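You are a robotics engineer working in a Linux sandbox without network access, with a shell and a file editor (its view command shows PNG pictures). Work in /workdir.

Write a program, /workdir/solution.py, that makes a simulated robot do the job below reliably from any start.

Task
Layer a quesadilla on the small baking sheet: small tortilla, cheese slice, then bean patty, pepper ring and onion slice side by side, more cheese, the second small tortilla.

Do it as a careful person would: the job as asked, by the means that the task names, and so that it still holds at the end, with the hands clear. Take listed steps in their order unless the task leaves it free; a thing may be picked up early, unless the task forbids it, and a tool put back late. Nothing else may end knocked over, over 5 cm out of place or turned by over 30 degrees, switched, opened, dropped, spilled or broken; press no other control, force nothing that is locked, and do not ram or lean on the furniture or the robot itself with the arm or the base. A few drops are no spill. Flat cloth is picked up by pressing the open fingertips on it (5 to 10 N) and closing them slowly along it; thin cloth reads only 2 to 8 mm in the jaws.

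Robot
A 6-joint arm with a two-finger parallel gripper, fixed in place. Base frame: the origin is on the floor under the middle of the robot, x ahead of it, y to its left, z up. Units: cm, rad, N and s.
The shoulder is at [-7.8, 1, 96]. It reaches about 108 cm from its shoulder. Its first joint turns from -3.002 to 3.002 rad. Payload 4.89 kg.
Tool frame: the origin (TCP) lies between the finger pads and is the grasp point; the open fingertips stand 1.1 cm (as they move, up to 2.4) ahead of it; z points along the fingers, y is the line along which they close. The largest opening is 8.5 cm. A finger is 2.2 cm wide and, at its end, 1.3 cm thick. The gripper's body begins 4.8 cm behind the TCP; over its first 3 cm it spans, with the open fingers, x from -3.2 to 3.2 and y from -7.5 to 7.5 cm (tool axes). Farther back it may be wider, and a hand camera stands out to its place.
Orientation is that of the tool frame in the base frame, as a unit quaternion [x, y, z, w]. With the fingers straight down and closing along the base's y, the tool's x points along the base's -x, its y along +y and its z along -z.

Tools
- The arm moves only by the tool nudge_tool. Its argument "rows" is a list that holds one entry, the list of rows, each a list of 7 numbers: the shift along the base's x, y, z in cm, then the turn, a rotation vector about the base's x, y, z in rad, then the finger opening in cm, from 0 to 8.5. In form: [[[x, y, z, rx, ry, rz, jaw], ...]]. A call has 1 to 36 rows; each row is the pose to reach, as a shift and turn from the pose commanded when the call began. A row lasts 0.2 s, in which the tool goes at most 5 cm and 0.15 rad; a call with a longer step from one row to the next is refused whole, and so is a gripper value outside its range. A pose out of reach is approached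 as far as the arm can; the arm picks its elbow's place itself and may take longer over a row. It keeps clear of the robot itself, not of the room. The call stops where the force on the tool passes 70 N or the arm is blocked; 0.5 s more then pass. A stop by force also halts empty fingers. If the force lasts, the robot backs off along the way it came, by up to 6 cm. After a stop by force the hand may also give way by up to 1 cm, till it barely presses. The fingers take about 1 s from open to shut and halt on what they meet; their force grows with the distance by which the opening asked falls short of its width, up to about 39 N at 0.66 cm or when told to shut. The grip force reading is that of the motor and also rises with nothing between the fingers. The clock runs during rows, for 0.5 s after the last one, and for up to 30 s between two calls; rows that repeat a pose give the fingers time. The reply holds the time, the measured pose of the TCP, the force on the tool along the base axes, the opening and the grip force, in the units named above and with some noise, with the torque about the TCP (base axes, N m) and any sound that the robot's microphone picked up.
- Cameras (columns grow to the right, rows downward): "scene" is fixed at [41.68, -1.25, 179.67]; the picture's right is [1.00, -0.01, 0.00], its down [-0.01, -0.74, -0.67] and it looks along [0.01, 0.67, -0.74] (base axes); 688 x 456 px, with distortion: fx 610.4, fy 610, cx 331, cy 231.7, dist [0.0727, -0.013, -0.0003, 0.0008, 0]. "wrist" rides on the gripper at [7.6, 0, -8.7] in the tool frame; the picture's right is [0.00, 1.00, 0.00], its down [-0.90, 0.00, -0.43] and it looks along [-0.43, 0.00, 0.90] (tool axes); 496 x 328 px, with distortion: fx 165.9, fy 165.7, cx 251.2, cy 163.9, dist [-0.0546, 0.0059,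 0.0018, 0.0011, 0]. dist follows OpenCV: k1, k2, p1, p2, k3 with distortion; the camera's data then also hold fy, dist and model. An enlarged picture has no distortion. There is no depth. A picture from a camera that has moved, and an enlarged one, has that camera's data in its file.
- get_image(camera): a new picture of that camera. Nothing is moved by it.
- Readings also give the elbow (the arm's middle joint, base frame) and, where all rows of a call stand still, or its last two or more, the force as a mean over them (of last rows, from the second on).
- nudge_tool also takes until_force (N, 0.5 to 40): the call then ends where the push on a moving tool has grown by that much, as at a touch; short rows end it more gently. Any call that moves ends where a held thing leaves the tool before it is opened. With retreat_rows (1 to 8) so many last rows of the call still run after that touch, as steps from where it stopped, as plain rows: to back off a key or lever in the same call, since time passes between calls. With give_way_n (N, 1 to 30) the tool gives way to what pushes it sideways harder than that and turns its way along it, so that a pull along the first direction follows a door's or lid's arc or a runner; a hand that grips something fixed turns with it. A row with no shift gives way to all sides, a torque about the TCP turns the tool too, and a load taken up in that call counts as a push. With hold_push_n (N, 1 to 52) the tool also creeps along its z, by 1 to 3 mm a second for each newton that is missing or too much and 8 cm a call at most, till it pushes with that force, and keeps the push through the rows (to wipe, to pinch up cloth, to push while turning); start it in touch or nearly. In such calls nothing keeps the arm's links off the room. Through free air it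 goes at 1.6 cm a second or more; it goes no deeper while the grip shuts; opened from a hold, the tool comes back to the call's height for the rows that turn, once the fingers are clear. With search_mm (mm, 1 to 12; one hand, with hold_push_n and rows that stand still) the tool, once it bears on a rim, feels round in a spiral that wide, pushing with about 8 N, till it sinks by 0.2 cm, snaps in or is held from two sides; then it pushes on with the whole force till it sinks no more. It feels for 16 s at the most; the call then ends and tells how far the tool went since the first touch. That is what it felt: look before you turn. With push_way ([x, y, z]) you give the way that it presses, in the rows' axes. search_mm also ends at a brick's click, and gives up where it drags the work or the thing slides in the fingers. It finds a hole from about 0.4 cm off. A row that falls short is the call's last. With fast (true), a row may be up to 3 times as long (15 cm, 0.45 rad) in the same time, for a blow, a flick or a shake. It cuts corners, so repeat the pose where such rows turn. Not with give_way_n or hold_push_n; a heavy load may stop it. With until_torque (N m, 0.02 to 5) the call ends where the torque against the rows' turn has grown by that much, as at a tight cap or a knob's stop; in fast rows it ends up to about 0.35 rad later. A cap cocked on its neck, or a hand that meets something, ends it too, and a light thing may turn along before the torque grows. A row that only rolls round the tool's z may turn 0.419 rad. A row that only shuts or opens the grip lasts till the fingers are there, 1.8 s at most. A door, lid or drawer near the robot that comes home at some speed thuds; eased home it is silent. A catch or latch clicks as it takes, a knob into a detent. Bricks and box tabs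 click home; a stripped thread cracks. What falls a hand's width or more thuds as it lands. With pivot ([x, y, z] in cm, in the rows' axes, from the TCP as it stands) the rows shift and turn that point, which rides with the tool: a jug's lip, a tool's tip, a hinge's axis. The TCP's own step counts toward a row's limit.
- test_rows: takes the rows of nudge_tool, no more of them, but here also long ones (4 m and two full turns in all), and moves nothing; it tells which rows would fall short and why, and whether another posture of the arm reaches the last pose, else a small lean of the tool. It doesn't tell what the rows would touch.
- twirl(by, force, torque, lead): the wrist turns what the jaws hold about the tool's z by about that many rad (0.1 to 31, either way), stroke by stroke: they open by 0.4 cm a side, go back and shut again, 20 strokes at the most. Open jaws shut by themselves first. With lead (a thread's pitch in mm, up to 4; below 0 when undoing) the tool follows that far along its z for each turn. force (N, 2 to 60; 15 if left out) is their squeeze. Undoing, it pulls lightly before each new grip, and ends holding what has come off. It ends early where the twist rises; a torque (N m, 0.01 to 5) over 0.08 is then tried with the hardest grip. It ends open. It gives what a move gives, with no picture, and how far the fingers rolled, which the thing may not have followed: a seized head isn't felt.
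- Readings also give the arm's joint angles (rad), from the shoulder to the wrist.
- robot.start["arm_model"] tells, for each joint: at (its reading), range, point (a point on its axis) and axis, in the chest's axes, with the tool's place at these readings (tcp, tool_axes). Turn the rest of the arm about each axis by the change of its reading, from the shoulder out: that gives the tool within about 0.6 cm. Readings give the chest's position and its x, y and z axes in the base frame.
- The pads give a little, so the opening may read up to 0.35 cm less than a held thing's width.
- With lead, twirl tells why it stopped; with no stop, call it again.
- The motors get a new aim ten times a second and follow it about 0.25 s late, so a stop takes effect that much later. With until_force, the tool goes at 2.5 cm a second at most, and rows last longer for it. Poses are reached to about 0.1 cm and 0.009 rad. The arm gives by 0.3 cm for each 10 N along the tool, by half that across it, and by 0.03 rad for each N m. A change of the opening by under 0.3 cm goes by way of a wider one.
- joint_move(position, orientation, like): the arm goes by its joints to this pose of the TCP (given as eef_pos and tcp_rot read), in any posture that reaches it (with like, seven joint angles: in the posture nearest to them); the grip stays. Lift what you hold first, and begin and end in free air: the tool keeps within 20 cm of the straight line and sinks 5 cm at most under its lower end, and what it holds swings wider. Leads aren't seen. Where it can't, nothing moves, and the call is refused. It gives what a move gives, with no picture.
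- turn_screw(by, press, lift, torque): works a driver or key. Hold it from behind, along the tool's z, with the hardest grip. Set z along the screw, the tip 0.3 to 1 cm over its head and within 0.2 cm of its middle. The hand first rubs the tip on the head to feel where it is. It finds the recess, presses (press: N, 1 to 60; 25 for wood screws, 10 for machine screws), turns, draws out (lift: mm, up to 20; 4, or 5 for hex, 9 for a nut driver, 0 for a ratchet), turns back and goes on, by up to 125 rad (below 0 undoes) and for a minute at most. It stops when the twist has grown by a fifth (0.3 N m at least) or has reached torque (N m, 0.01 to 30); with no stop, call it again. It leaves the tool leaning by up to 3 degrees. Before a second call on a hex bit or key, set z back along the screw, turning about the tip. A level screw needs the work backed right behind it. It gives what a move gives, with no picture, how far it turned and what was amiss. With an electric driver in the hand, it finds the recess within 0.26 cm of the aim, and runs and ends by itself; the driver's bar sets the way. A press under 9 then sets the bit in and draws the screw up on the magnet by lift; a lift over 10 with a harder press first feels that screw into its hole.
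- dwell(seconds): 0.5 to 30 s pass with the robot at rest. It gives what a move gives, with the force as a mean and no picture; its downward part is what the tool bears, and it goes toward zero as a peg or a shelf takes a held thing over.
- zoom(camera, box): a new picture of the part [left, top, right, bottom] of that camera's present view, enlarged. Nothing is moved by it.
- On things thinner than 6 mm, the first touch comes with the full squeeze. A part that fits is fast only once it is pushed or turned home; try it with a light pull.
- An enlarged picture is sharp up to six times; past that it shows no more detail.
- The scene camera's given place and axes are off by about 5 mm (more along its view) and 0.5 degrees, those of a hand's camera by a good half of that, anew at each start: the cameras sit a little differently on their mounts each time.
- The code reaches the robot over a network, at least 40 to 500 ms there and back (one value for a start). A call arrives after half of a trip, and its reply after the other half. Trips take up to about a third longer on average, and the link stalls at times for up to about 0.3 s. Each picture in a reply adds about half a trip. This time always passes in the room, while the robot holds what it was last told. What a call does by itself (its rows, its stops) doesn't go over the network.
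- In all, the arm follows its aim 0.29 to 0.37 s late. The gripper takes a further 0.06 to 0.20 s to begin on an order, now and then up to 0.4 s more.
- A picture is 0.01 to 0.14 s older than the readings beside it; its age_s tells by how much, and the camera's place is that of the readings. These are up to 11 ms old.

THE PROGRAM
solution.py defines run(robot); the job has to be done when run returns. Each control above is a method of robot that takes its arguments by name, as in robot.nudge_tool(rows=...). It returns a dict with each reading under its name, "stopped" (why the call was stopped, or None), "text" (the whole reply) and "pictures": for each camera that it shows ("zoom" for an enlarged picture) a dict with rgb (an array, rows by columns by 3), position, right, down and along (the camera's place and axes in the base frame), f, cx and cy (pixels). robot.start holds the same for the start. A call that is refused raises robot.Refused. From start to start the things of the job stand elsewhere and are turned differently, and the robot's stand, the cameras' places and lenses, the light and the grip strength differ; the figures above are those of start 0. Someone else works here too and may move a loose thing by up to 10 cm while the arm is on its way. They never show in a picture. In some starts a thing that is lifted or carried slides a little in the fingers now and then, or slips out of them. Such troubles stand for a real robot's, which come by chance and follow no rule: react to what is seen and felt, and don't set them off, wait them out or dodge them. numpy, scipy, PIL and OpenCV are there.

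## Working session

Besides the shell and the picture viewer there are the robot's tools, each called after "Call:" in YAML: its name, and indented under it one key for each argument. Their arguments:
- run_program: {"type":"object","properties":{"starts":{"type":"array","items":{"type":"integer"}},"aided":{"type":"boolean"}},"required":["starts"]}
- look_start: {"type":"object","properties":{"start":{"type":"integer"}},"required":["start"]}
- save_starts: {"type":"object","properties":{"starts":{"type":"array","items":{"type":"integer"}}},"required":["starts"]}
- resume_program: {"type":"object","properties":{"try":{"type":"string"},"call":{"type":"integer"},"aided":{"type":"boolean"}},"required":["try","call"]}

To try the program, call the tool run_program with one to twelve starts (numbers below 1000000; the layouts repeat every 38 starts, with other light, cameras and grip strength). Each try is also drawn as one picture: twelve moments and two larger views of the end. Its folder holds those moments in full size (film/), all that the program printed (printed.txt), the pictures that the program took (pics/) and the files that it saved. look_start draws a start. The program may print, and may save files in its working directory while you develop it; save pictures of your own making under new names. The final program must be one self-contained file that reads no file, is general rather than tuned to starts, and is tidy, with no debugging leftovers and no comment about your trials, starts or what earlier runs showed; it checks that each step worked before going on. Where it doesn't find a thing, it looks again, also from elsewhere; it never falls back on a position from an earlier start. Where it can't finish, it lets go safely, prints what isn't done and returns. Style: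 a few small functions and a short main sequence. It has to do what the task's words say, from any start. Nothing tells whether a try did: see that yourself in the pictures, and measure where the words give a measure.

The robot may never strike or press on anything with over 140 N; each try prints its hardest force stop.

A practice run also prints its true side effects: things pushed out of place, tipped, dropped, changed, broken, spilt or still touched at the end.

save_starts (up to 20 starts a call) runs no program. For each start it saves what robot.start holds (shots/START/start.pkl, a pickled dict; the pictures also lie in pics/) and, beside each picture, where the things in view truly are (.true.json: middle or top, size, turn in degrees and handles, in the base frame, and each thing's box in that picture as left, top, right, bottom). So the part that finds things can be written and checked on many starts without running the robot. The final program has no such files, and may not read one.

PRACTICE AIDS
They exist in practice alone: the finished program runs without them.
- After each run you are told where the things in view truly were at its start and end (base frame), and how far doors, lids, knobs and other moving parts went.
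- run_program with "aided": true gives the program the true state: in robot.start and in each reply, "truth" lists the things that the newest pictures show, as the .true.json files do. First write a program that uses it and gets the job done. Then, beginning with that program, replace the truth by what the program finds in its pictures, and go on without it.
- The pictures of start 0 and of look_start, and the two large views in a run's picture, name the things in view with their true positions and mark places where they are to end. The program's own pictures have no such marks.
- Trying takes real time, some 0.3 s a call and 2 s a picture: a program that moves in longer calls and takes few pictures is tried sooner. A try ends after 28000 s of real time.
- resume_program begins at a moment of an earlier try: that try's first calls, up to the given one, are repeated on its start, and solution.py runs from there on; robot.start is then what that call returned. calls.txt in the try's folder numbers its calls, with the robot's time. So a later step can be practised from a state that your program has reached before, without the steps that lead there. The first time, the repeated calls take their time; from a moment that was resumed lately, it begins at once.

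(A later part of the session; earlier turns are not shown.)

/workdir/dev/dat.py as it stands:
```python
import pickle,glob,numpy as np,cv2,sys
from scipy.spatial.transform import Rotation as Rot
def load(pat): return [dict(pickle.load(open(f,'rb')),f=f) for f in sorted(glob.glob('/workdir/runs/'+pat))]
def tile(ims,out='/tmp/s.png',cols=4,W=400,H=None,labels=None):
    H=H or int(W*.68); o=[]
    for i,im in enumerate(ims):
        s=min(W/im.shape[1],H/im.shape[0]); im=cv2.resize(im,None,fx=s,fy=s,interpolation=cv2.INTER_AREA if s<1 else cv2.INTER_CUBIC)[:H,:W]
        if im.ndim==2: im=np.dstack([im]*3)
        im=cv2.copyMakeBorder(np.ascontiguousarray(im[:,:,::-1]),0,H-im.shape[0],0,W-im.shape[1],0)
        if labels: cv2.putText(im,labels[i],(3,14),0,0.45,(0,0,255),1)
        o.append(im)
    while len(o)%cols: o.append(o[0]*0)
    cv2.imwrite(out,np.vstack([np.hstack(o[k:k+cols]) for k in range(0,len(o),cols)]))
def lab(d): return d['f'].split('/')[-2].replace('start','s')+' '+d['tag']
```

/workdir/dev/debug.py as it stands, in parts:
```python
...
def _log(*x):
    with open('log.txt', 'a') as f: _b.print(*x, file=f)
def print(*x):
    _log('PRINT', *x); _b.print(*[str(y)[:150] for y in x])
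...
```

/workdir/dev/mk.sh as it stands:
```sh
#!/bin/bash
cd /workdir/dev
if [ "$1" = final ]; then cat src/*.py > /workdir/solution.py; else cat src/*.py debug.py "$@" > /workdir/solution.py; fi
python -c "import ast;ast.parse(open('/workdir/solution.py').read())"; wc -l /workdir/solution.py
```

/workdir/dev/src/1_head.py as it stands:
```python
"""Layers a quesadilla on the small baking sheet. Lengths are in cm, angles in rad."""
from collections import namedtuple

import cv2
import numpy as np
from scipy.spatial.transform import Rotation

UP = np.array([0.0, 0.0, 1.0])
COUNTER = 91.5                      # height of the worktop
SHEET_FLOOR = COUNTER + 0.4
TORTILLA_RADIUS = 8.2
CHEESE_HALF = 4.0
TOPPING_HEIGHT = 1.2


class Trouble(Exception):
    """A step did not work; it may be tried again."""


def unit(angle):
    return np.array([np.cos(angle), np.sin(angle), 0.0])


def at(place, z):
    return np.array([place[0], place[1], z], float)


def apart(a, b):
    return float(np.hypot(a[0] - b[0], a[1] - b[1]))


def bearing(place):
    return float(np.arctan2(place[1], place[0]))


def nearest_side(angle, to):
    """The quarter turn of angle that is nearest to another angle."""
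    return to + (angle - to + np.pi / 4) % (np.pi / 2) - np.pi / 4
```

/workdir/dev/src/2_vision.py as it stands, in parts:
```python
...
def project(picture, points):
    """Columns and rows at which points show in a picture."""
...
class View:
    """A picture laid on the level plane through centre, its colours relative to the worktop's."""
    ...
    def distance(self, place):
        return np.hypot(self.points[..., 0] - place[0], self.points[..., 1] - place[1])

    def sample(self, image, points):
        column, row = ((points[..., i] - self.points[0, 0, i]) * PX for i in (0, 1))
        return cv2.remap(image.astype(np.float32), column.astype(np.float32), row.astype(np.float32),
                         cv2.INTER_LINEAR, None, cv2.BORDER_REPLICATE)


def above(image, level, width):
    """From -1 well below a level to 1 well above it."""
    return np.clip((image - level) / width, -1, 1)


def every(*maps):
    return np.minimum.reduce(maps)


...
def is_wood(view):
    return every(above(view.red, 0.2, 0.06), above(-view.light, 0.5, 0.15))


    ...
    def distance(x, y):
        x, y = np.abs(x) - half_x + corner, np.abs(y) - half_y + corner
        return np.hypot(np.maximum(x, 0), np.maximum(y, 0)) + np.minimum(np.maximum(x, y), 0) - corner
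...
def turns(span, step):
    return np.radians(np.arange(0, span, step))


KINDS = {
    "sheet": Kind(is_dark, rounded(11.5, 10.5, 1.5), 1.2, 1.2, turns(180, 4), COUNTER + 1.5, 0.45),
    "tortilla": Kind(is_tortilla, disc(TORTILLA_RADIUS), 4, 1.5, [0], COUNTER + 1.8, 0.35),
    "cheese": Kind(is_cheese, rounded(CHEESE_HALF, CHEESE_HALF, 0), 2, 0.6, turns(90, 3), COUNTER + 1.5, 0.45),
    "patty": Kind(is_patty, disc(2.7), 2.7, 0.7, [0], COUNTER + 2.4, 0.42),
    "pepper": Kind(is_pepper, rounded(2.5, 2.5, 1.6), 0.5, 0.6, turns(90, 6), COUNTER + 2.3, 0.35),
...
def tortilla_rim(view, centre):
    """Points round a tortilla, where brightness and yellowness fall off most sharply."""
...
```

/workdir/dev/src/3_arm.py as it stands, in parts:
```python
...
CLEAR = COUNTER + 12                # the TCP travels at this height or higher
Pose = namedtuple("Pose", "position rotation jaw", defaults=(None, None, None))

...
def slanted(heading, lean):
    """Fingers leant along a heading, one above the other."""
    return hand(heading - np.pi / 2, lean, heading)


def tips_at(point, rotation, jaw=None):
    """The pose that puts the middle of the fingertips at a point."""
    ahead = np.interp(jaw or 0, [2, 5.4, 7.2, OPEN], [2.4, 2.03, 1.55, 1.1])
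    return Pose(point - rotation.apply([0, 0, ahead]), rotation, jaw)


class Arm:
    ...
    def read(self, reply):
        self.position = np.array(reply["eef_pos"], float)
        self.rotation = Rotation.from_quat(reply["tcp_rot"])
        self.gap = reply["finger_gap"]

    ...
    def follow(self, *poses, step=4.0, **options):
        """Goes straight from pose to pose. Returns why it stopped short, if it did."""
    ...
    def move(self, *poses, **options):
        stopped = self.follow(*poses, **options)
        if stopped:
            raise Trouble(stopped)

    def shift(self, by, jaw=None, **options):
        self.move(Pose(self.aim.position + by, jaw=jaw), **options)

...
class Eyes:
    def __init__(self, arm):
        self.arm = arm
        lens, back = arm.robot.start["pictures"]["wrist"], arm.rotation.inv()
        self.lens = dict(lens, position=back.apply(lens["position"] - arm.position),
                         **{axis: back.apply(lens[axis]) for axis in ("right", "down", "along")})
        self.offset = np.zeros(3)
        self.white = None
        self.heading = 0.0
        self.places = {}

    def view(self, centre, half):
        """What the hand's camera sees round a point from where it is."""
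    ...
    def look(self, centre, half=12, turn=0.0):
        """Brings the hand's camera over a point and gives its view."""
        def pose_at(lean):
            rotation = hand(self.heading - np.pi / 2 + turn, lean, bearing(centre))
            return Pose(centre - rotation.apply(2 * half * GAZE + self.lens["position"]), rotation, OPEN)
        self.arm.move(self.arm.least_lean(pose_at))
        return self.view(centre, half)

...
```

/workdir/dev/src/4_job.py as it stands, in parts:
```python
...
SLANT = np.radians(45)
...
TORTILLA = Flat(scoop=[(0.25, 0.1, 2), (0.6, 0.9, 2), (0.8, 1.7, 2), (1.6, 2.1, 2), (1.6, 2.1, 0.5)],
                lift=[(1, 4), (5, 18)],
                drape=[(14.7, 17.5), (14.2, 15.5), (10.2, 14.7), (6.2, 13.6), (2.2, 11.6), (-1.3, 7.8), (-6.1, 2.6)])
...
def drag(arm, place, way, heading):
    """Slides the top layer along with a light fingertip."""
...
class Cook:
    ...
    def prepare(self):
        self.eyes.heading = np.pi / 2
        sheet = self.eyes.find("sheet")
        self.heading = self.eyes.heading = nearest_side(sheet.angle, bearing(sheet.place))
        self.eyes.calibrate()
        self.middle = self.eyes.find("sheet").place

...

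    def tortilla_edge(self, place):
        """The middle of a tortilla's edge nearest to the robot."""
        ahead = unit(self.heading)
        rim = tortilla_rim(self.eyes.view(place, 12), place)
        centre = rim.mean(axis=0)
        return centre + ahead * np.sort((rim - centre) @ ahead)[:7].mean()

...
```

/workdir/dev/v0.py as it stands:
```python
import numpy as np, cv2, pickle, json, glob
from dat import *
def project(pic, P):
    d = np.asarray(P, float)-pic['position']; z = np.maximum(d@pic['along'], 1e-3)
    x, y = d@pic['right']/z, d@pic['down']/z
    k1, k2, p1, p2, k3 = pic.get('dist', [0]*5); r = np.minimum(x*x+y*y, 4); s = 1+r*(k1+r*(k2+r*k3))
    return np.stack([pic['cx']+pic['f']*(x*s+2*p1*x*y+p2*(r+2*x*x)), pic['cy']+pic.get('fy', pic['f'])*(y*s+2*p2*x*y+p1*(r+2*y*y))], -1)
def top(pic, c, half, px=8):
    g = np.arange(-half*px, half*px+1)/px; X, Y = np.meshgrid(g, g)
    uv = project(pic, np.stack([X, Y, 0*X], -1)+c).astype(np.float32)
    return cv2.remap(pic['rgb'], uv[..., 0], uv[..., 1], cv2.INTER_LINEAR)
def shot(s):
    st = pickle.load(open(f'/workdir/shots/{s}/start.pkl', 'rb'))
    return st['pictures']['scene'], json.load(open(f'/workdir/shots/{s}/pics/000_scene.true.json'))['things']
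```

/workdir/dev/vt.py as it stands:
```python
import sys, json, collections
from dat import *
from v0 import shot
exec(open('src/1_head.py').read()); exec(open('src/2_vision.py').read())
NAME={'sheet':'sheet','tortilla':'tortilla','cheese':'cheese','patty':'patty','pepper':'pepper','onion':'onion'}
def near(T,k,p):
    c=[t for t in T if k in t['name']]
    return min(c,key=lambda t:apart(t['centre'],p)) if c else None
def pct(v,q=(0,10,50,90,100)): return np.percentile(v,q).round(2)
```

View /tmp/s.png

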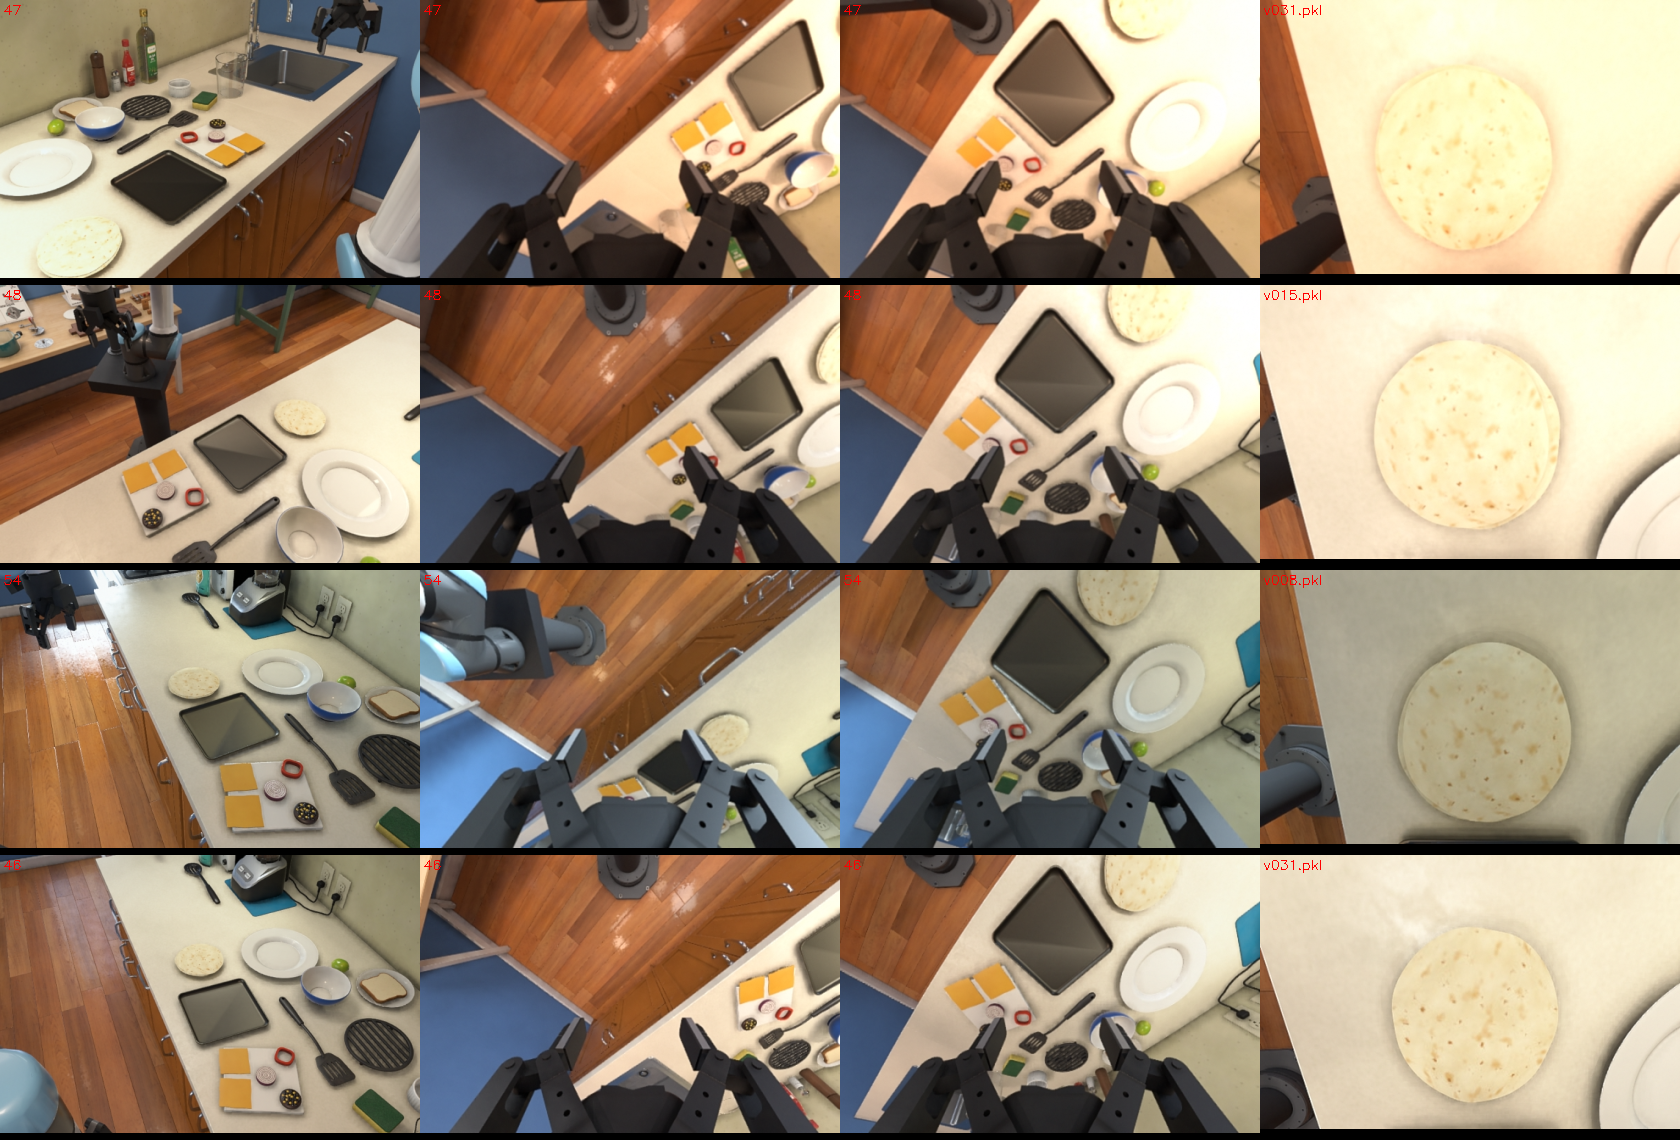

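Call:
save_starts:
  starts: [1000,1001,1002,1003,1004,1005,1006,1007,1008,1009,1010,1011,1012,1013,1014,1015,1016,1017,1018,1019]

```text
shots/1000: start.pkl, pics/000_scene.true.json, pics/000_wrist.true.json
shots/1001: start.pkl, pics/000_scene.true.json, pics/000_wrist.true.json
shots/1002: start.pkl, pics/000_scene.true.json, pics/000_wrist.true.json
shots/1003: start.pkl, pics/000_scene.true.json, pics/000_wrist.true.json
shots/1004: start.pkl, pics/000_scene.true.json, pics/000_wrist.true.json
shots/1005: start.pkl, pics/000_scene.true.json, pics/000_wrist.true.json
shots/1006: start.pkl, pics/000_scene.true.json, pics/000_wrist.true.json
shots/1007: start.pkl, pics/000_scene.true.json, pics/000_wrist.true.json
shots/1008: start.pkl, pics/000_scene.true.json, pics/000_wrist.true.json
shots/1009: start.pkl, pics/000_scene.true.json, pics/000_wrist.true.json
shots/1010: start.pkl, pics/000_scene.true.json, pics/000_wrist.true.json
shots/1011: start.pkl, pics/000_scene.true.json, pics/000_wrist.true.json
shots/1012: start.pkl, pics/000_scene.true.json, pics/000_wrist.true.json
shots/1013: start.pkl, pics/000_scene.true.json, pics/000_wrist.true.json
shots/1014: start.pkl, pics/000_scene.true.json, pics/000_wrist.true.json
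shots/1015: start.pkl, pics/000_scene.true.json, pics/000_wrist.true.json
shots/1016: start.pkl, pics/000_scene.true.json, pics/000_wrist.true.json
shots/1017: start.pkl, pics/000_scene.true.json, pics/000_wrist.true.json
shots/1018: start.pkl, pics/000_scene.true.json, pics/000_wrist.true.json
shots/1019: start.pkl, pics/000_scene.true.json, pics/000_wrist.true.json
```

```bash
cd /workdir/dev; cat > x1.py <<'E'

def T_(p): return sorted([t for t in _truth[0] if 'tort' in t['name']], key=lambda t: t['centre'][2])
def _run(robot):
    c = Cook(robot); arm, eyes = c.arm, c.eyes
    T = robot.start['truth']
    eyes.places = {k: np.array([t for t in T if k in t['name']][0]['centre']) for k in ['sheet', 'cheese', 'tortilla']}
    c.prepare(); u = unit(c.heading); place = eyes.places['tortilla']
    for k in ['patty', 'pepper', 'onion']:
        eyes.look(at([t for t in T if k in t['name']][0]['centre'], KINDS[k].top))
    eyes.look(at(place, 93.3))
    def edge():
        eyes.look(at(place - 6 * u, 93.3))
        rim = tortilla_rim(eyes.view(at(place, 93.3), 12), at(place, 93.3)); m = rim.mean(axis=0)
        return m + u * np.sort((rim - m) @ u)[:7].mean()
    e0 = edge(); low = np.array(T_(0)[0]['centre'])
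    rng = np.random.default_rng(int(abs(robot.start['pictures']['scene']['position'][0]) * 1000))
    D = rng.choice([1.5, 1.8, 2.1, 2.4])
    _log('RES drag', D, 'lower edge', round((e0 - low) @ u, 2), 'top off', round((np.array(T_(0)[-1]['centre']) - low) @ u, 2))
    drag(arm, e0 + 5.5 * u, -D * u, c.heading)
    for extra in [0.0, -0.25, 0.25, 0.5, 0.75]:
        e = edge(); t = T_(0); off = [(np.array(x['centre']) - low) @ u for x in t]
        rotation = slanted(c.heading, SLANT); ee = e + extra * u
        def lower_tip(depth, z, jaw):
            return tips_at(at(ee + depth * u, z) + rotation.apply([0, jaw / 2, 0]), rotation, jaw)
        arm.move(lower_tip(-1.5, COUNTER + 7.5, 2)); arm.move(lower_tip(-1.5, COUNTER + 1.5, 2), step=2)
        arm.follow(lower_tip(-1.5, 91.9, 2), step=0.2, until_force=2.5)
        floor = arm.position[2] - lower_tip(0, 0, 2).position[2]
        path = [lower_tip(d, floor + h, j) for d, h, j in [(-1.2, 0.1, 2), *TORTILLA.scoop]]
        arm.move(*path[:2], step=0.2); eyes.view(at(e, 93), 5)
        arm.move(*path[2:], step=0.2); g0 = arm.gap; arm.move(Pose(jaw=0)); g = arm.gap
        arm.shift(3 * UP + 0.5 * u, step=1); eyes.view(at(place, 93.2), 10); t = T_(0)
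        _log('RES  extra', extra, 'prot', round((e0 - e) @ u, 2), 'true', np.round(off, 2), 'floor', round(floor, 2), 'gap', g0, g, arm.gap, 'tops', [x['top_z'] for x in t])
        arm.move(path[-1]._replace(jaw=0), step=1); arm.move(path[-2], step=0.3); arm.move(lower_tip(-1.5, floor + 1.2, 2), step=0.4); arm.shift(8 * UP)
E
./mk.sh x1.py
```

```text
668 /workdir/solution.py
```

Call:
run_program:
  starts: [47,50,52,54,55,57,58,59]
  aided: true

```text
start 47: the program ran to its end; ended at 163 s after 118 calls; force stops 0; side effects: none; picture: runs/025_start47/film.png
truly, at the start (base frame, cm): small tortilla middle [20.3, 70.3, 93.3]; small tortilla middle [20.9, 70.4, 93.5]; cheese slice middle [51.8, 35.4, 93.0]; cheese slice middle [57.8, 27.9, 93.0]; red pepper ring middle [61.7, 45.2, 93.5], turned -32.0 degrees; onion slice middle [61.2, 36.7, 93.5], turned -52.0 degrees; black bean patty middle [69.5, 35.3, 93.5], turned -52.0 degrees; small baking sheet middle [40.7, 51.8, 92.3], turned -47.0 degrees; chopping board middle [60.3, 36.0, 92.2], turned -52.0 degrees
truly, at the end (base frame, cm): small tortilla middle [20.3, 70.2, 93.3]; small tortilla middle [19.1, 68.3, 93.5]; cheese slice middle [51.8, 35.4, 93.0]; cheese slice middle [57.8, 27.9, 93.0]; red pepper ring middle [61.7, 45.2, 93.5], turned -32.0 degrees; onion slice middle [61.2, 36.7, 93.5], turned -52.0 degrees; black bean patty middle [69.5, 35.3, 93.5], turned -52.0 degrees; small baking sheet middle [40.7, 51.8, 92.3], turned -47.0 degrees; narrow cupboard drawer middle [20.3, 85.4, 77.8], slid to 0.0 (shut 0.0, open 47.5)
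truly, parts that move: narrow cupboard drawer slides from 0 (shut) to 475 (open) mm: 0 at the start, 0 to 0 on the way, 0 at the end

start 50: the program ran to its end; ended at 159 s after 118 calls; force stops 0; side effects: none; picture: runs/025_start50/film.png
truly, at the start (base frame, cm): small tortilla middle [34.0, 67.1, 93.3]; small tortilla middle [34.3, 67.6, 93.5]; cheese slice middle [61.1, 32.0, 93.0]; cheese slice middle [68.2, 25.6, 93.0]; red pepper ring middle [69.2, 43.2, 93.5], turned -22.0 degrees; onion slice middle [70.1, 34.9, 93.5], turned -42.0 degrees; black bean patty middle [78.6, 34.8, 93.5], turned -42.0 degrees; small baking sheet middle [52.4, 50.8, 92.3], turned -41.0 degrees
truly, at the end (base frame, cm): small tortilla middle [33.6, 66.7, 93.3]; small tortilla middle [32.7, 66.0, 93.4]; cheese slice middle [61.1, 32.0, 93.0]; cheese slice middle [68.2, 25.6, 93.0]; red pepper ring middle [69.2, 43.2, 93.5], turned -22.0 degrees; onion slice middle [70.1, 34.9, 93.5], turned -42.0 degrees; black bean patty middle [78.6, 34.8, 93.5], turned -42.0 degrees; small baking sheet middle [52.4, 50.8, 92.3], turned -41.0 degrees; round board middle [34.1, 67.4, 92.4], turned -22.0 degrees; narrow cupboard drawer middle [30.9, 81.9, 77.8], slid to 0.0 (shut 0.0, open 47.5); serving plate middle [61.4, 82.6, 92.7], turned -45.0 degrees
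truly, parts that move: narrow cupboard drawer slides from 0 (shut) to 475 (open) mm: 0 at the start, 0 to 0 on the way, 0 at the end

start 52: the program ran to its end; ended at 193 s after 118 calls; force stops 0; side effects: none; picture: runs/025_start52/film.png
truly, at the start (base frame, cm): small tortilla middle [16.2, 75.6, 93.3]; small tortilla middle [16.6, 76.1, 93.5]; cheese slice middle [45.1, 43.2, 93.0]; cheese slice middle [51.4, 36.0, 93.0]; red pepper ring middle [54.5, 53.5, 93.5], turned -29.0 degrees; onion slice middle [54.4, 45.0, 93.5], turned -49.0 degrees; black bean patty middle [62.8, 44.0, 93.5], turned -49.0 degrees; small baking sheet middle [36.3, 65.1, 92.3], turned -35.0 degrees; chopping board middle [53.5, 44.2, 92.2], turned -49.0 degrees
truly, at the end (base frame, cm): small tortilla middle [16.4, 75.9, 93.3]; small tortilla middle [15.5, 74.5, 93.4]; cheese slice middle [45.1, 43.2, 93.0]; cheese slice middle [51.4, 36.0, 93.0]; red pepper ring middle [54.5, 53.5, 93.5], turned -29.0 degrees; onion slice middle [54.4, 45.0, 93.5], turned -49.0 degrees; black bean patty middle [62.8, 44.0, 93.5], turned -49.0 degrees; small baking sheet middle [36.3, 65.1, 92.3], turned -35.0 degrees; round board middle [16.4, 75.9, 92.4], turned -39.0 degrees; narrow cupboard drawer middle [16.8, 96.0, 77.8], slid to 0.0 (shut 0.0, open 47.5)
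truly, parts that move: narrow cupboard drawer slides from 0 (shut) to 475 (open) mm: 0 at the start, 0 to 0 on the way, 0 at the end

start 54: the program ran to its end; ended at 193 s after 120 calls; force stops 0; side effects: none; picture: runs/025_start54/film.png
truly, at the start (base frame, cm): small tortilla middle [32.4, 75.9, 93.3]; small tortilla middle [32.6, 76.4, 93.5]; cheese slice middle [58.1, 44.7, 93.0]; cheese slice middle [62.3, 36.1, 93.0]; red pepper ring middle [69.9, 52.0, 93.5], turned -44.0 degrees; onion slice middle [67.6, 43.9, 93.5], turned -64.0 degrees; black bean patty middle [75.4, 40.6, 93.5], turned -64.0 degrees; small baking sheet middle [49.2, 62.5, 92.3], turned -42.0 degrees
truly, at the end (base frame, cm): small tortilla middle [32.4, 75.9, 93.3]; small tortilla middle [31.3, 75.4, 93.4]; cheese slice middle [58.1, 44.7, 93.0]; cheese slice middle [62.3, 36.1, 93.0]; red pepper ring middle [69.9, 52.0, 93.5], turned -44.0 degrees; onion slice middle [67.6, 43.9, 93.5], turned -64.0 degrees; black bean patty middle [75.4, 40.6, 93.5], turned -64.0 degrees; small baking sheet middle [49.2, 62.5, 92.3], turned -42.0 degrees; narrow cupboard drawer middle [27.4, 92.5, 77.8], slid to 0.0 (shut 0.0, open 47.5); serving plate middle [57.8, 93.2, 92.7], turned -45.0 degrees
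truly, parts that move: narrow cupboard drawer slides from 0 (shut) to 475 (open) mm: 0 at the start, 0 to 0 on the way, 0 at the end

start 55: the program ran to its end; ended at 167 s after 119 calls; force stops 0; side effects: none; picture: runs/025_start55/film.png
truly, at the start (base frame, cm): small tortilla middle [28.7, 79.5, 93.3]; small tortilla middle [29.0, 80.1, 93.5]; cheese slice middle [57.8, 44.4, 93.0]; cheese slice middle [62.5, 36.0, 93.0]; red pepper ring middle [69.2, 52.4, 93.5], turned -41.0 degrees; onion slice middle [67.3, 44.2, 93.5], turned -61.0 degrees; black bean patty middle [75.3, 41.4, 93.5], turned -61.0 degrees; small baking sheet middle [46.4, 61.2, 92.3], turned -40.0 degrees
truly, at the end (base frame, cm): small tortilla middle [28.7, 79.5, 93.3]; small tortilla middle [27.7, 78.3, 93.4]; cheese slice middle [57.8, 44.4, 93.0]; cheese slice middle [62.5, 36.0, 93.0]; red pepper ring middle [69.2, 52.4, 93.5], turned -41.0 degrees; onion slice middle [67.3, 44.2, 93.5], turned -61.0 degrees; black bean patty middle [75.3, 41.4, 93.5], turned -61.0 degrees; small baking sheet middle [46.4, 61.2, 92.3], turned -40.0 degrees; narrow cupboard drawer middle [27.4, 92.5, 77.8], slid to 0.0 (shut 0.0, open 47.5); serving plate middle [57.8, 93.2, 92.7], turned -45.0 degrees
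truly, parts that move: narrow cupboard drawer slides from 0 (shut) to 475 (open) mm: 0 at the start, 0 to 0 on the way, 0 at the end

start 57: the program ran to its end; ended at 209 s after 120 calls; force stops 0; side effects: none; picture: runs/025_start57/film.png
truly, at the start (base frame, cm): small tortilla middle [32.2, 77.7, 93.3]; small tortilla middle [32.7, 78.1, 93.5]; cheese slice middle [59.1, 42.3, 93.0]; cheese slice middle [65.6, 35.3, 93.0]; red pepper ring middle [68.2, 52.8, 93.5], turned -27.0 degrees; onion slice middle [68.4, 44.4, 93.5], turned -47.0 degrees; black bean patty middle [76.8, 43.6, 93.5], turned -47.0 degrees; small baking sheet middle [46.5, 60.9, 92.3], turned -32.0 degrees
truly, at the end (base frame, cm): small tortilla middle [32.2, 77.6, 93.3]; small tortilla middle [31.5, 76.0, 93.5]; cheese slice middle [59.1, 42.3, 93.0]; cheese slice middle [65.6, 35.3, 93.0]; red pepper ring middle [68.2, 52.8, 93.5], turned -27.0 degrees; onion slice middle [68.4, 44.4, 93.5], turned -47.0 degrees; black bean patty middle [76.8, 43.6, 93.5], turned -47.0 degrees; small baking sheet middle [46.5, 60.9, 92.3], turned -32.0 degrees; narrow cupboard drawer middle [27.4, 92.5, 77.8], slid to 0.0 (shut 0.0, open 47.5); serving plate middle [57.8, 93.2, 92.7], turned -45.0 degrees
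truly, parts that move: narrow cupboard drawer slides from 0 (shut) to 475 (open) mm: 0 at the start, 0 to 0 on the way, 0 at the end

start 58: the program ran to its end; ended at 186 s after 118 calls; force stops 0; side effects: none; picture: runs/025_start58/film.png
truly, at the start (base frame, cm): small tortilla middle [22.9, 81.0, 93.3]; small tortilla middle [23.5, 81.1, 93.5]; cheese slice middle [50.6, 40.6, 93.0]; cheese slice middle [58.5, 35.2, 93.0]; red pepper ring middle [57.0, 52.9, 93.5], turned -14.0 degrees; onion slice middle [59.1, 44.7, 93.5], turned -34.0 degrees; black bean patty middle [67.5, 45.8, 93.5], turned -34.0 degrees; small baking sheet middle [39.2, 62.8, 92.3], turned -46.0 degrees; chopping board middle [58.5, 43.7, 92.2], turned -34.0 degrees
truly, at the end (base frame, cm): small tortilla middle [22.9, 81.0, 93.3]; small tortilla middle [21.3, 78.7, 93.2]; cheese slice middle [50.6, 40.6, 93.0]; cheese slice middle [58.5, 35.2, 93.0]; red pepper ring middle [57.0, 52.9, 93.5], turned -14.0 degrees; onion slice middle [59.1, 44.7, 93.5], turned -34.0 degrees; black bean patty middle [67.5, 45.8, 93.5], turned -34.0 degrees; small baking sheet middle [39.2, 62.8, 92.3], turned -46.0 degrees; round board middle [23.2, 81.1, 92.4], turned -82.0 degrees; narrow cupboard drawer middle [20.3, 92.5, 77.8], slid to 0.0 (shut 0.0, open 47.5); serving plate middle [50.8, 93.2, 92.7], turned -45.0 degrees
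truly, parts that move: narrow cupboard drawer slides from 0 (shut) to 475 (open) mm: 0 at the start, 0 to 0 on the way, 0 at the end

start 59: the program ran to its end; ended at 208 s after 118 calls; force stops 0; side effects: none; picture: runs/025_start59/film.png
truly, at the start (base frame, cm): small tortilla middle [19.9, 74.3, 93.3]; small tortilla middle [20.3, 74.7, 93.5]; cheese slice middle [48.2, 44.3, 93.0]; cheese slice middle [52.8, 35.9, 93.0]; red pepper ring middle [59.7, 52.2, 93.5], turned -42.0 degrees; onion slice middle [57.7, 44.0, 93.5], turned -62.0 degrees; black bean patty middle [65.6, 41.1, 93.5], turned -62.0 degrees; small baking sheet middle [38.9, 61.6, 92.3], turned -48.0 degrees; chopping board middle [56.7, 43.4, 92.2], turned -62.0 degrees
truly, at the end (base frame, cm): small tortilla middle [19.9, 74.3, 93.3]; small tortilla middle [18.8, 73.3, 93.4]; cheese slice middle [48.2, 44.3, 93.0]; cheese slice middle [52.8, 35.9, 93.0]; red pepper ring middle [59.7, 52.2, 93.5], turned -42.0 degrees; onion slice middle [57.7, 44.0, 93.5], turned -62.0 degrees; black bean patty middle [65.6, 41.1, 93.5], turned -62.0 degrees; small baking sheet middle [38.9, 61.6, 92.3], turned -48.0 degrees; narrow cupboard drawer middle [20.3, 92.5, 77.8], slid to 0.0 (shut 0.0, open 47.5)
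truly, parts that move: narrow cupboard drawer slides from 0 (shut) to 475 (open) mm: 0 at the start, 0 to 0 on the way, 0 at the end
```

```bash
cd /workdir/runs; for r in 024*; do echo $r; grep RES $r/log.txt | cut -c5-; done
```

```text
024*
grep: 024*/log.txt: No such file or directory
```

```bash
cd /workdir/runs; for r in 025*; do echo $r; grep RES $r/log.txt | cut -c5-; done
```

```text
025_start47
drag 1.5 lower edge -8.09 top off 0.5
 extra 0.0 prot 0.84 true [-0.07 -0.98] floor 92.19 gap 0.57 0.21 0.21 tops [93.4, 98.6]
 extra -0.25 prot 1.16 true [-0.07 -1.2 ] floor 92.17 gap 0.43 0.21 0.21 tops [93.4, 98.4]
 extra 0.25 prot 1.85 true [-0.07 -2.04] floor 92.19 gap 0.39 0.14 0.13 tops [93.4, 98.6]
 extra 0.5 prot 2.1 true [-0.07 -2.54] floor 92.17 gap 0.33 0.24 0.24 tops [93.4, 98.3]
 extra 0.75 prot 1.54 true [-0.07 -2.32] floor 92.17 gap 0.31 0.31 0.31 tops [93.4, 98.4]
025_start50
drag 1.8 lower edge -8.28 top off 0.57
 extra 0.0 prot 0.92 true [ 0.   -1.12] floor 92.2 gap 0.4 0.21 0.14 tops [93.4, 98.5]
 extra -0.25 prot 0.93 true [ 0.   -1.12] floor 92.18 gap 0.39 0.15 0.15 tops [93.4, 98.4]
 extra 0.25 prot 1.62 true [ 0.   -1.84] floor 92.19 gap 0.59 0.19 0.19 tops [93.4, 98.5]
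 extra 0.5 prot 1.79 true [ 0.   -2.19] floor 92.21 gap 0.51 0.21 0.26 tops [93.4, 98.7]
 extra 0.75 prot 1.55 true [ 0.   -1.97] floor 92.21 gap 0.37 0.3 0.3 tops [97.8, 98.7]
025_start52
drag 1.5 lower edge -9.18 top off 0.64
 extra 0.0 prot 0.13 true [ 0.   -0.72] floor 91.88 gap 0.39 0.15 0.21 tops [93.4, 98.1]
 extra -0.25 prot 0.23 true [ 0.   -0.89] floor 91.85 gap 0.58 0.26 0.14 tops [93.4, 98.0]
 extra 0.25 prot 0.55 true [ 0.   -1.53] floor 91.88 gap 0.48 0.19 0.09 tops [93.4, 98.4]
 extra 0.5 prot 0.49 true [ 0.08 -1.47] floor 91.82 gap 0.54 0.2 0.2 tops [93.4, 98.6]
 extra 0.75 prot 0.34 true [ 0.08 -1.53] floor 91.8 gap 0.32 0.23 0.23 tops [97.0, 98.4]
025_start54
drag 2.1 lower edge -8.22 top off 0.51
 extra 0.0 prot 1.03 true [ 0.  -1.4] floor 92.18 gap 0.32 0.32 0.32 tops [93.4, 98.1]
 extra -0.25 prot 0.55 true [ 0.   -1.69] floor 92.17 gap 0.31 0.29 0.29 tops [93.4, 97.9]
 extra 0.25 prot -0.02 true [ 0.   -1.12] floor 92.15 gap 0.34 0.34 0.34 tops [93.4, 98.7]
 extra 0.5 prot -0.09 true [ 0.   -1.12] floor 92.2 gap 0.33 0.33 0.33 tops [93.4, 98.8]
 extra 0.75 prot -0.18 true [ 0.   -1.04] floor 92.21 gap 0.31 0.29 0.29 tops [93.5, 98.9]
025_start55
drag 2.4 lower edge -8.22 top off 0.66
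 extra 0.0 prot 1.09 true [ 0.  -1.7] floor 92.2 gap 0.53 0.0 0.0 tops [93.5, 93.7]
 extra -0.25 prot 1.06 true [ 0.  -1.7] floor 92.19 gap 0.45 0.0 0.0 tops [93.5, 93.7]
 extra 0.25 prot 1.06 true [ 0.  -1.7] floor 92.22 gap 0.53 0.0 0.0 tops [93.5, 93.7]
 extra 0.5 prot 1.06 true [ 0.  -1.7] floor 92.21 gap 0.49 0.0 0.0 tops [93.5, 93.7]
 extra 0.75 prot 1.04 true [ 0.  -1.7] floor 92.2 gap 0.4 0.0 0.0 tops [93.5, 93.7]
025_start57
drag 2.4 lower edge -8.05 top off 0.61
 extra 0.0 prot 1.39 true [-0.08 -1.69] floor 92.22 gap 0.46 0.0 0.0 tops [93.5, 93.7]
 extra -0.25 prot 1.33 true [-0.08 -1.69] floor 92.19 gap 0.63 0.0 0.0 tops [93.5, 93.7]
 extra 0.25 prot 1.35 true [-0.08 -1.69] floor 92.19 gap 0.51 0.0 0.0 tops [93.5, 93.7]
 extra 0.5 prot 1.33 true [-0.08 -1.69] floor 92.22 gap 0.37 0.01 0.01 tops [93.5, 93.7]
 extra 0.75 prot 1.31 true [-0.08 -1.69] floor 92.21 gap 0.31 0.31 0.31 tops [93.4, 98.2]
025_start58
drag 1.8 lower edge -8.14 top off 0.5
 extra 0.0 prot 1.03 true [ 0.   -1.19] floor 92.18 gap 0.61 0.23 0.16 tops [93.4, 98.5]
 extra -0.25 prot 1.72 true [ 0.   -1.69] floor 92.18 gap 0.49 0.24 0.05 tops [93.4, 98.1]
 extra 0.25 prot 2.0 true [ 0.   -2.19] floor 92.2 gap 0.54 0.22 0.1 tops [93.4, 98.7]
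 extra 0.5 prot 2.54 true [ 0.   -2.75] floor 92.19 gap 0.4 0.18 0.24 tops [93.4, 98.6]
 extra 0.75 prot 2.29 true [-2.89  0.  ] floor 92.18 gap 0.33 0.33 0.33 tops [93.4, 98.5]
025_start59
drag 1.8 lower edge -8.38 top off 0.57
 extra 0.0 prot 0.9 true [ 0.   -1.06] floor 92.2 gap 0.59 0.18 0.08 tops [93.4, 98.5]
 extra -0.25 prot 0.94 true [ 0.   -0.99] floor 92.03 gap 0.48 0.17 0.15 tops [93.4, 98.2]
 extra 0.25 prot 1.57 true [ 0.  -1.7] floor 91.88 gap 2.74 2.74 0.0 tops [93.5, 93.7]
 extra 0.5 prot 1.52 true [ 0.  -1.7] floor 92.05 gap 0.33 0.33 0.33 tops [93.4, 98.4]
 extra 0.75 prot 1.25 true [ 0.   -1.77] floor 92.2 gap 0.27 0.24 0.24 tops [93.4, 98.5]
```

```bash
cd /workdir/dev; python - <<'E'
exec(open('vt.py').read())
ims=[];L=[]
for s in [50,54,55,58]:
    D=[d for d in load(f'025_start{s}/v*.pkl') if d['half'] in (7,12)]
    D=D[-10:]
    for d in D: ims.append(d['pic']['rgb']); L.append(f"{s} {d['f'][-8:-4]}")
tile(ims,cols=10,W=190,H=190,labels=L)
E
```

```text
(no output)
```

View /tmp/s.png

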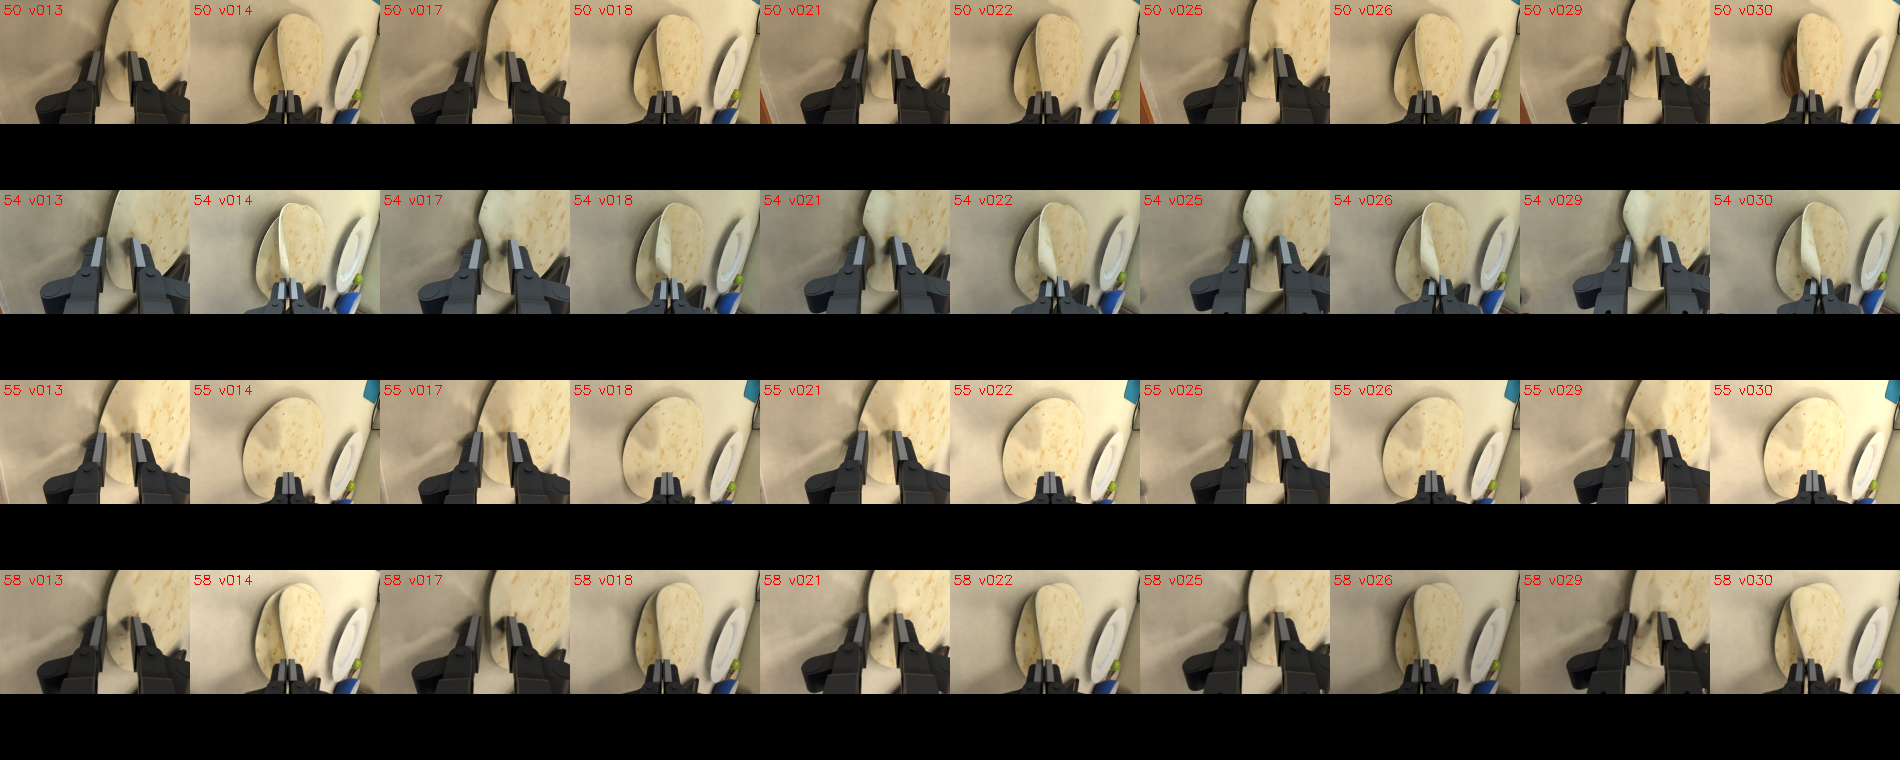

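```bash
cd /workdir/dev; python - <<'E'
exec(open('vt.py').read())
for s in [47,50,52,54,55,57,58,59]:
    D=[d for d in load(f'025_start{s}/v*.pkl') if d['half']==12][-5:]
    o=[]
    for d in D:
        V=View(d['pic'],d['white'],d['centre'],8); m=(V.distance(d['centre'])<6)&V.seen
        o.append((round(float((is_wood(V)[m]>0).mean()),2),round(float((every(above(V.red,.25,.05),above(-V.light,.9,.1))[m]>0).mean()),2)))
    print(s,o)
def rim2(view, centre, lo=-0.15, hi=0.03, sig=1.5):
    angles, radii = turns(360, 3), np.arange(5, 11, 0.05)
    rays = np.array([unit(angle) for angle in angles])
    polar = cv2.GaussianBlur(view.sample(view.light + view.yellow, centre + rays[:, None] * radii[:, None]), (0, 0), 1, sigmaY=1)
    polar = np.clip(polar - np.median(polar[:, :45], axis=1, keepdims=True), lo, hi)
    fall = -np.gradient(cv2.GaussianBlur(polar, (0, 0), 2, sigmaY=1), axis=1)
    reach = radii[(fall * np.exp(-((radii - TORTILLA_RADIUS) / sig) ** 2)).argmax(axis=1)]
    reach = np.median([np.roll(reach, k) for k in range(-3, 4)], axis=0)
    return centre + rays * reach[:, None]
ims=[];L=[]
for s in [47,50,52,54,55,57,58,59]:
    H=np.radians(float([l for l in open(f'/workdir/runs/025_start{s}/log.txt') if 'sheet' in l and 'FIT' in l][0].split(']')[1].split()[0])); H=nearest_side(H,0.85); u=unit(H)
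    D=[d for d in load(f'025_start{s}/v*.pkl') if d['tag'].startswith('view<edge')][:2]
    o=[]
    for d in D:
        V=View(d['pic'],d['white'],d['centre'],14); T=[np.array(t['centre']) for t in d['truth'] if 'tort' in t['name']]; c=min(T,key=lambda t:t@u)
        for f in [tortilla_rim,rim2,lambda v,c:rim2(v,c,-.25),lambda v,c:rim2(v,c,-.1)]:
            rim=f(V,d['centre']); o.append(np.sort((rim-c)@u)[:7].mean())
        col,row=(a.astype(np.float32) for a in project(d['pic'],V.points))
        im=cv2.remap(d['pic']['rgb'],col,row,1); im=cv2.resize(im,None,fx=2,fy=2,interpolation=cv2.INTER_CUBIC)
        for p in rim2(V,d['centre'])[::2]: cv2.circle(im,tuple(((p-V.points[0,0])[:2]*16).astype(int)),1,(255,0,0),-1)
        ims.append(im[50:-50,50:-50][::-1].copy()); L.append(f"{s}")
    print(s,np.round(o,2))
tile(ims,cols=6,W=300,H=300,labels=L)
E
```

```text
47 [(0.05, 0.0), (0.06, 0.0), (0.08, 0.01), (0.06, 0.01), (0.07, 0.01)]
50 [(0.0, 0.0), (0.0, 0.0), (0.0, 0.0), (0.0, 0.0), (0.06, 0.01)]
52 [(0.0, 0.0), (0.0, 0.0), (0.0, 0.0), (0.0, 0.0), (0.06, 0.02)]
54 [(0.0, 0.0), (0.0, 0.0), (0.0, 0.0), (0.0, 0.0), (0.0, 0.0)]
55 [(0.0, 0.0), (0.0, 0.0), (0.0, 0.0), (0.0, 0.0), (0.0, 0.0)]
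57 [(0.0, 0.0), (0.0, 0.0), (0.0, 0.0), (0.0, 0.0), (0.0, 0.0)]
58 [(0.0, 0.0), (0.0, 0.0), (0.0, 0.0), (0.0, 0.0), (0.0, 0.0)]
59 [(0.0, 0.0), (0.0, 0.0), (0.0, 0.0), (0.0, 0.0), (0.0, 0.0)]
47 [-8.09 -8.05 -8.09 -7.99 -7.95 -7.94 -7.94 -7.9 ]
50 [-8.28 -8.22 -8.27 -8.14 -8.08 -8.01 -8.06 -7.98]
52 [-9.18 -7.93 -8.1  -7.78 -8.59 -8.11 -8.17 -8.07]
54 [-8.22 -8.13 -8.17 -7.62 -7.84 -7.76 -7.79 -7.74]
55 [-8.22 -8.14 -8.19 -8.1  -7.61 -7.57 -7.61 -7.5 ]
57 [-8.05 -7.98 -8.05 -7.91 -7.76 -7.68 -7.73 -7.63]
58 [-8.14 -8.07 -8.14 -7.95 -7.98 -7.93 -7.98 -7.88]
59 [-8.38 -8.31 -8.38 -8.27 -8.21 -8.16 -8.19 -8.13]
```

View /tmp/s.png

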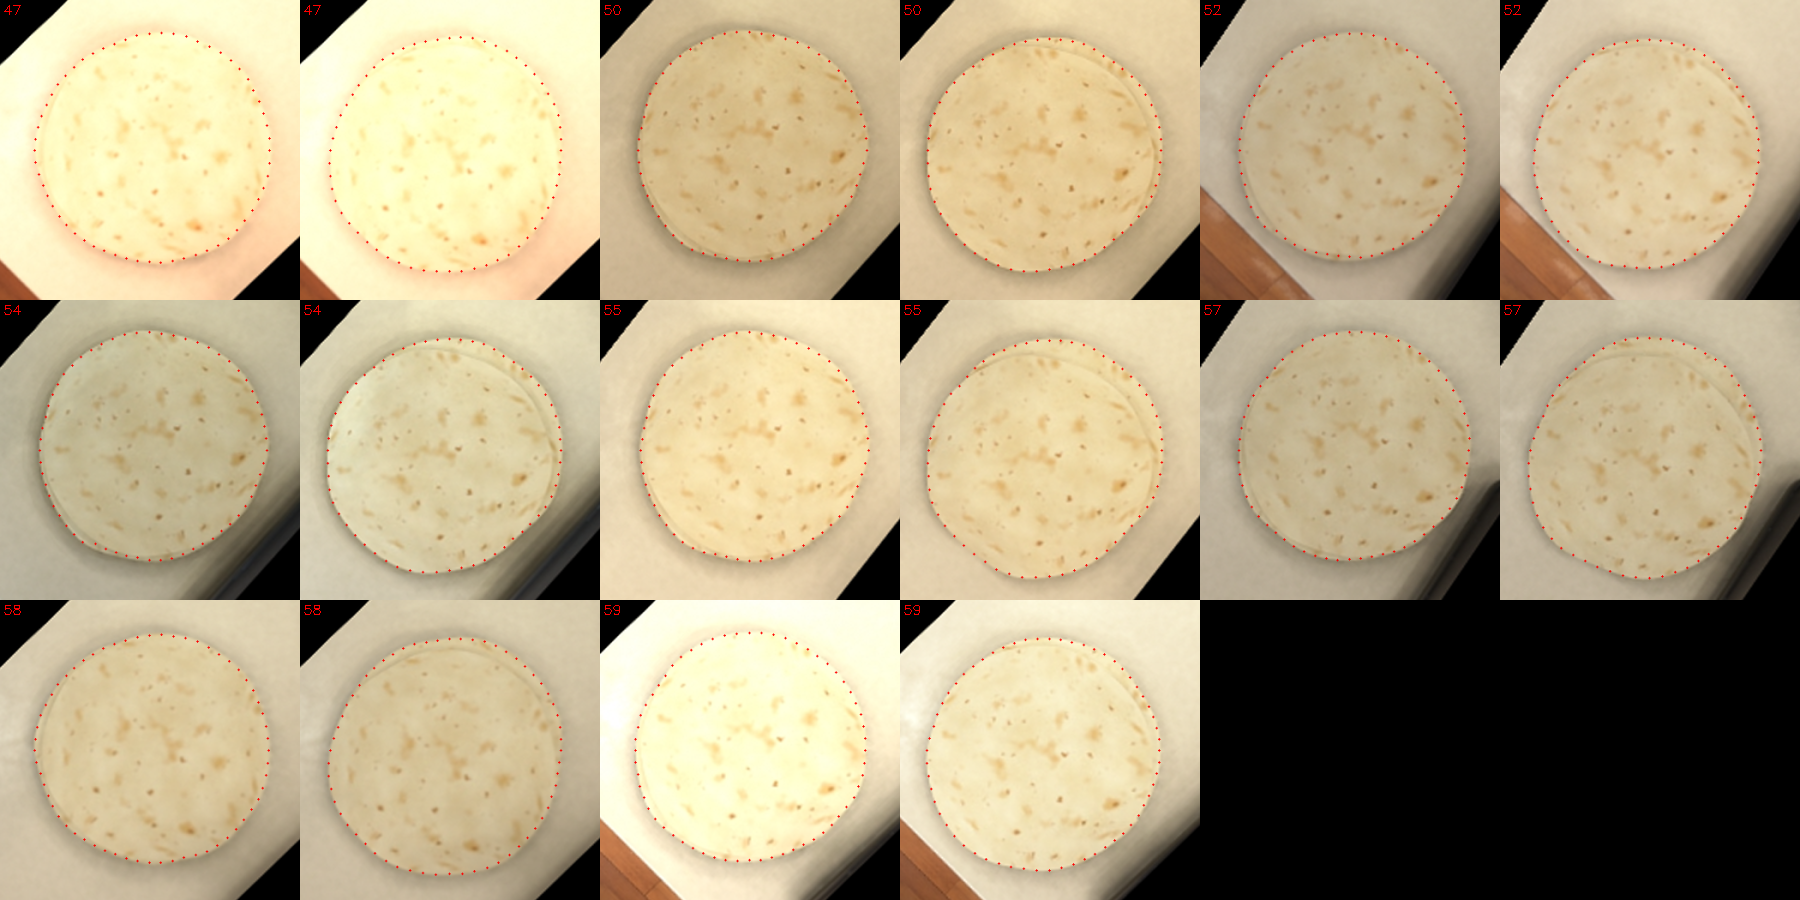

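Call:
save_starts:
  starts: [1020,1021,1022,1023,1024,1025,1026,1027,1028,1029,1030,1031,1032,1033,1034,1035,1036,1037,1038,1039]

```text
shots/1020: start.pkl, pics/000_scene.true.json, pics/000_wrist.true.json
shots/1021: start.pkl, pics/000_scene.true.json, pics/000_wrist.true.json
shots/1022: start.pkl, pics/000_scene.true.json, pics/000_wrist.true.json
shots/1023: start.pkl, pics/000_scene.true.json, pics/000_wrist.true.json
shots/1024: start.pkl, pics/000_scene.true.json, pics/000_wrist.true.json
shots/1025: start.pkl, pics/000_scene.true.json, pics/000_wrist.true.json
shots/1026: start.pkl, pics/000_scene.true.json, pics/000_wrist.true.json
shots/1027: start.pkl, pics/000_scene.true.json, pics/000_wrist.true.json
shots/1028: start.pkl, pics/000_scene.true.json, pics/000_wrist.true.json
shots/1029: start.pkl, pics/000_scene.true.json, pics/000_wrist.true.json
shots/1030: start.pkl, pics/000_scene.true.json, pics/000_wrist.true.json
shots/1031: start.pkl, pics/000_scene.true.json, pics/000_wrist.true.json
shots/1032: start.pkl, pics/000_scene.true.json, pics/000_wrist.true.json
shots/1033: start.pkl, pics/000_scene.true.json, pics/000_wrist.true.json
shots/1034: start.pkl, pics/000_scene.true.json, pics/000_wrist.true.json
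shots/1035: start.pkl, pics/000_scene.true.json, pics/000_wrist.true.json
shots/1036: start.pkl, pics/000_scene.true.json, pics/000_wrist.true.json
shots/1037: start.pkl, pics/000_scene.true.json, pics/000_wrist.true.json
shots/1038: start.pkl, pics/000_scene.true.json, pics/000_wrist.true.json
shots/1039: start.pkl, pics/000_scene.true.json, pics/000_wrist.true.json
```

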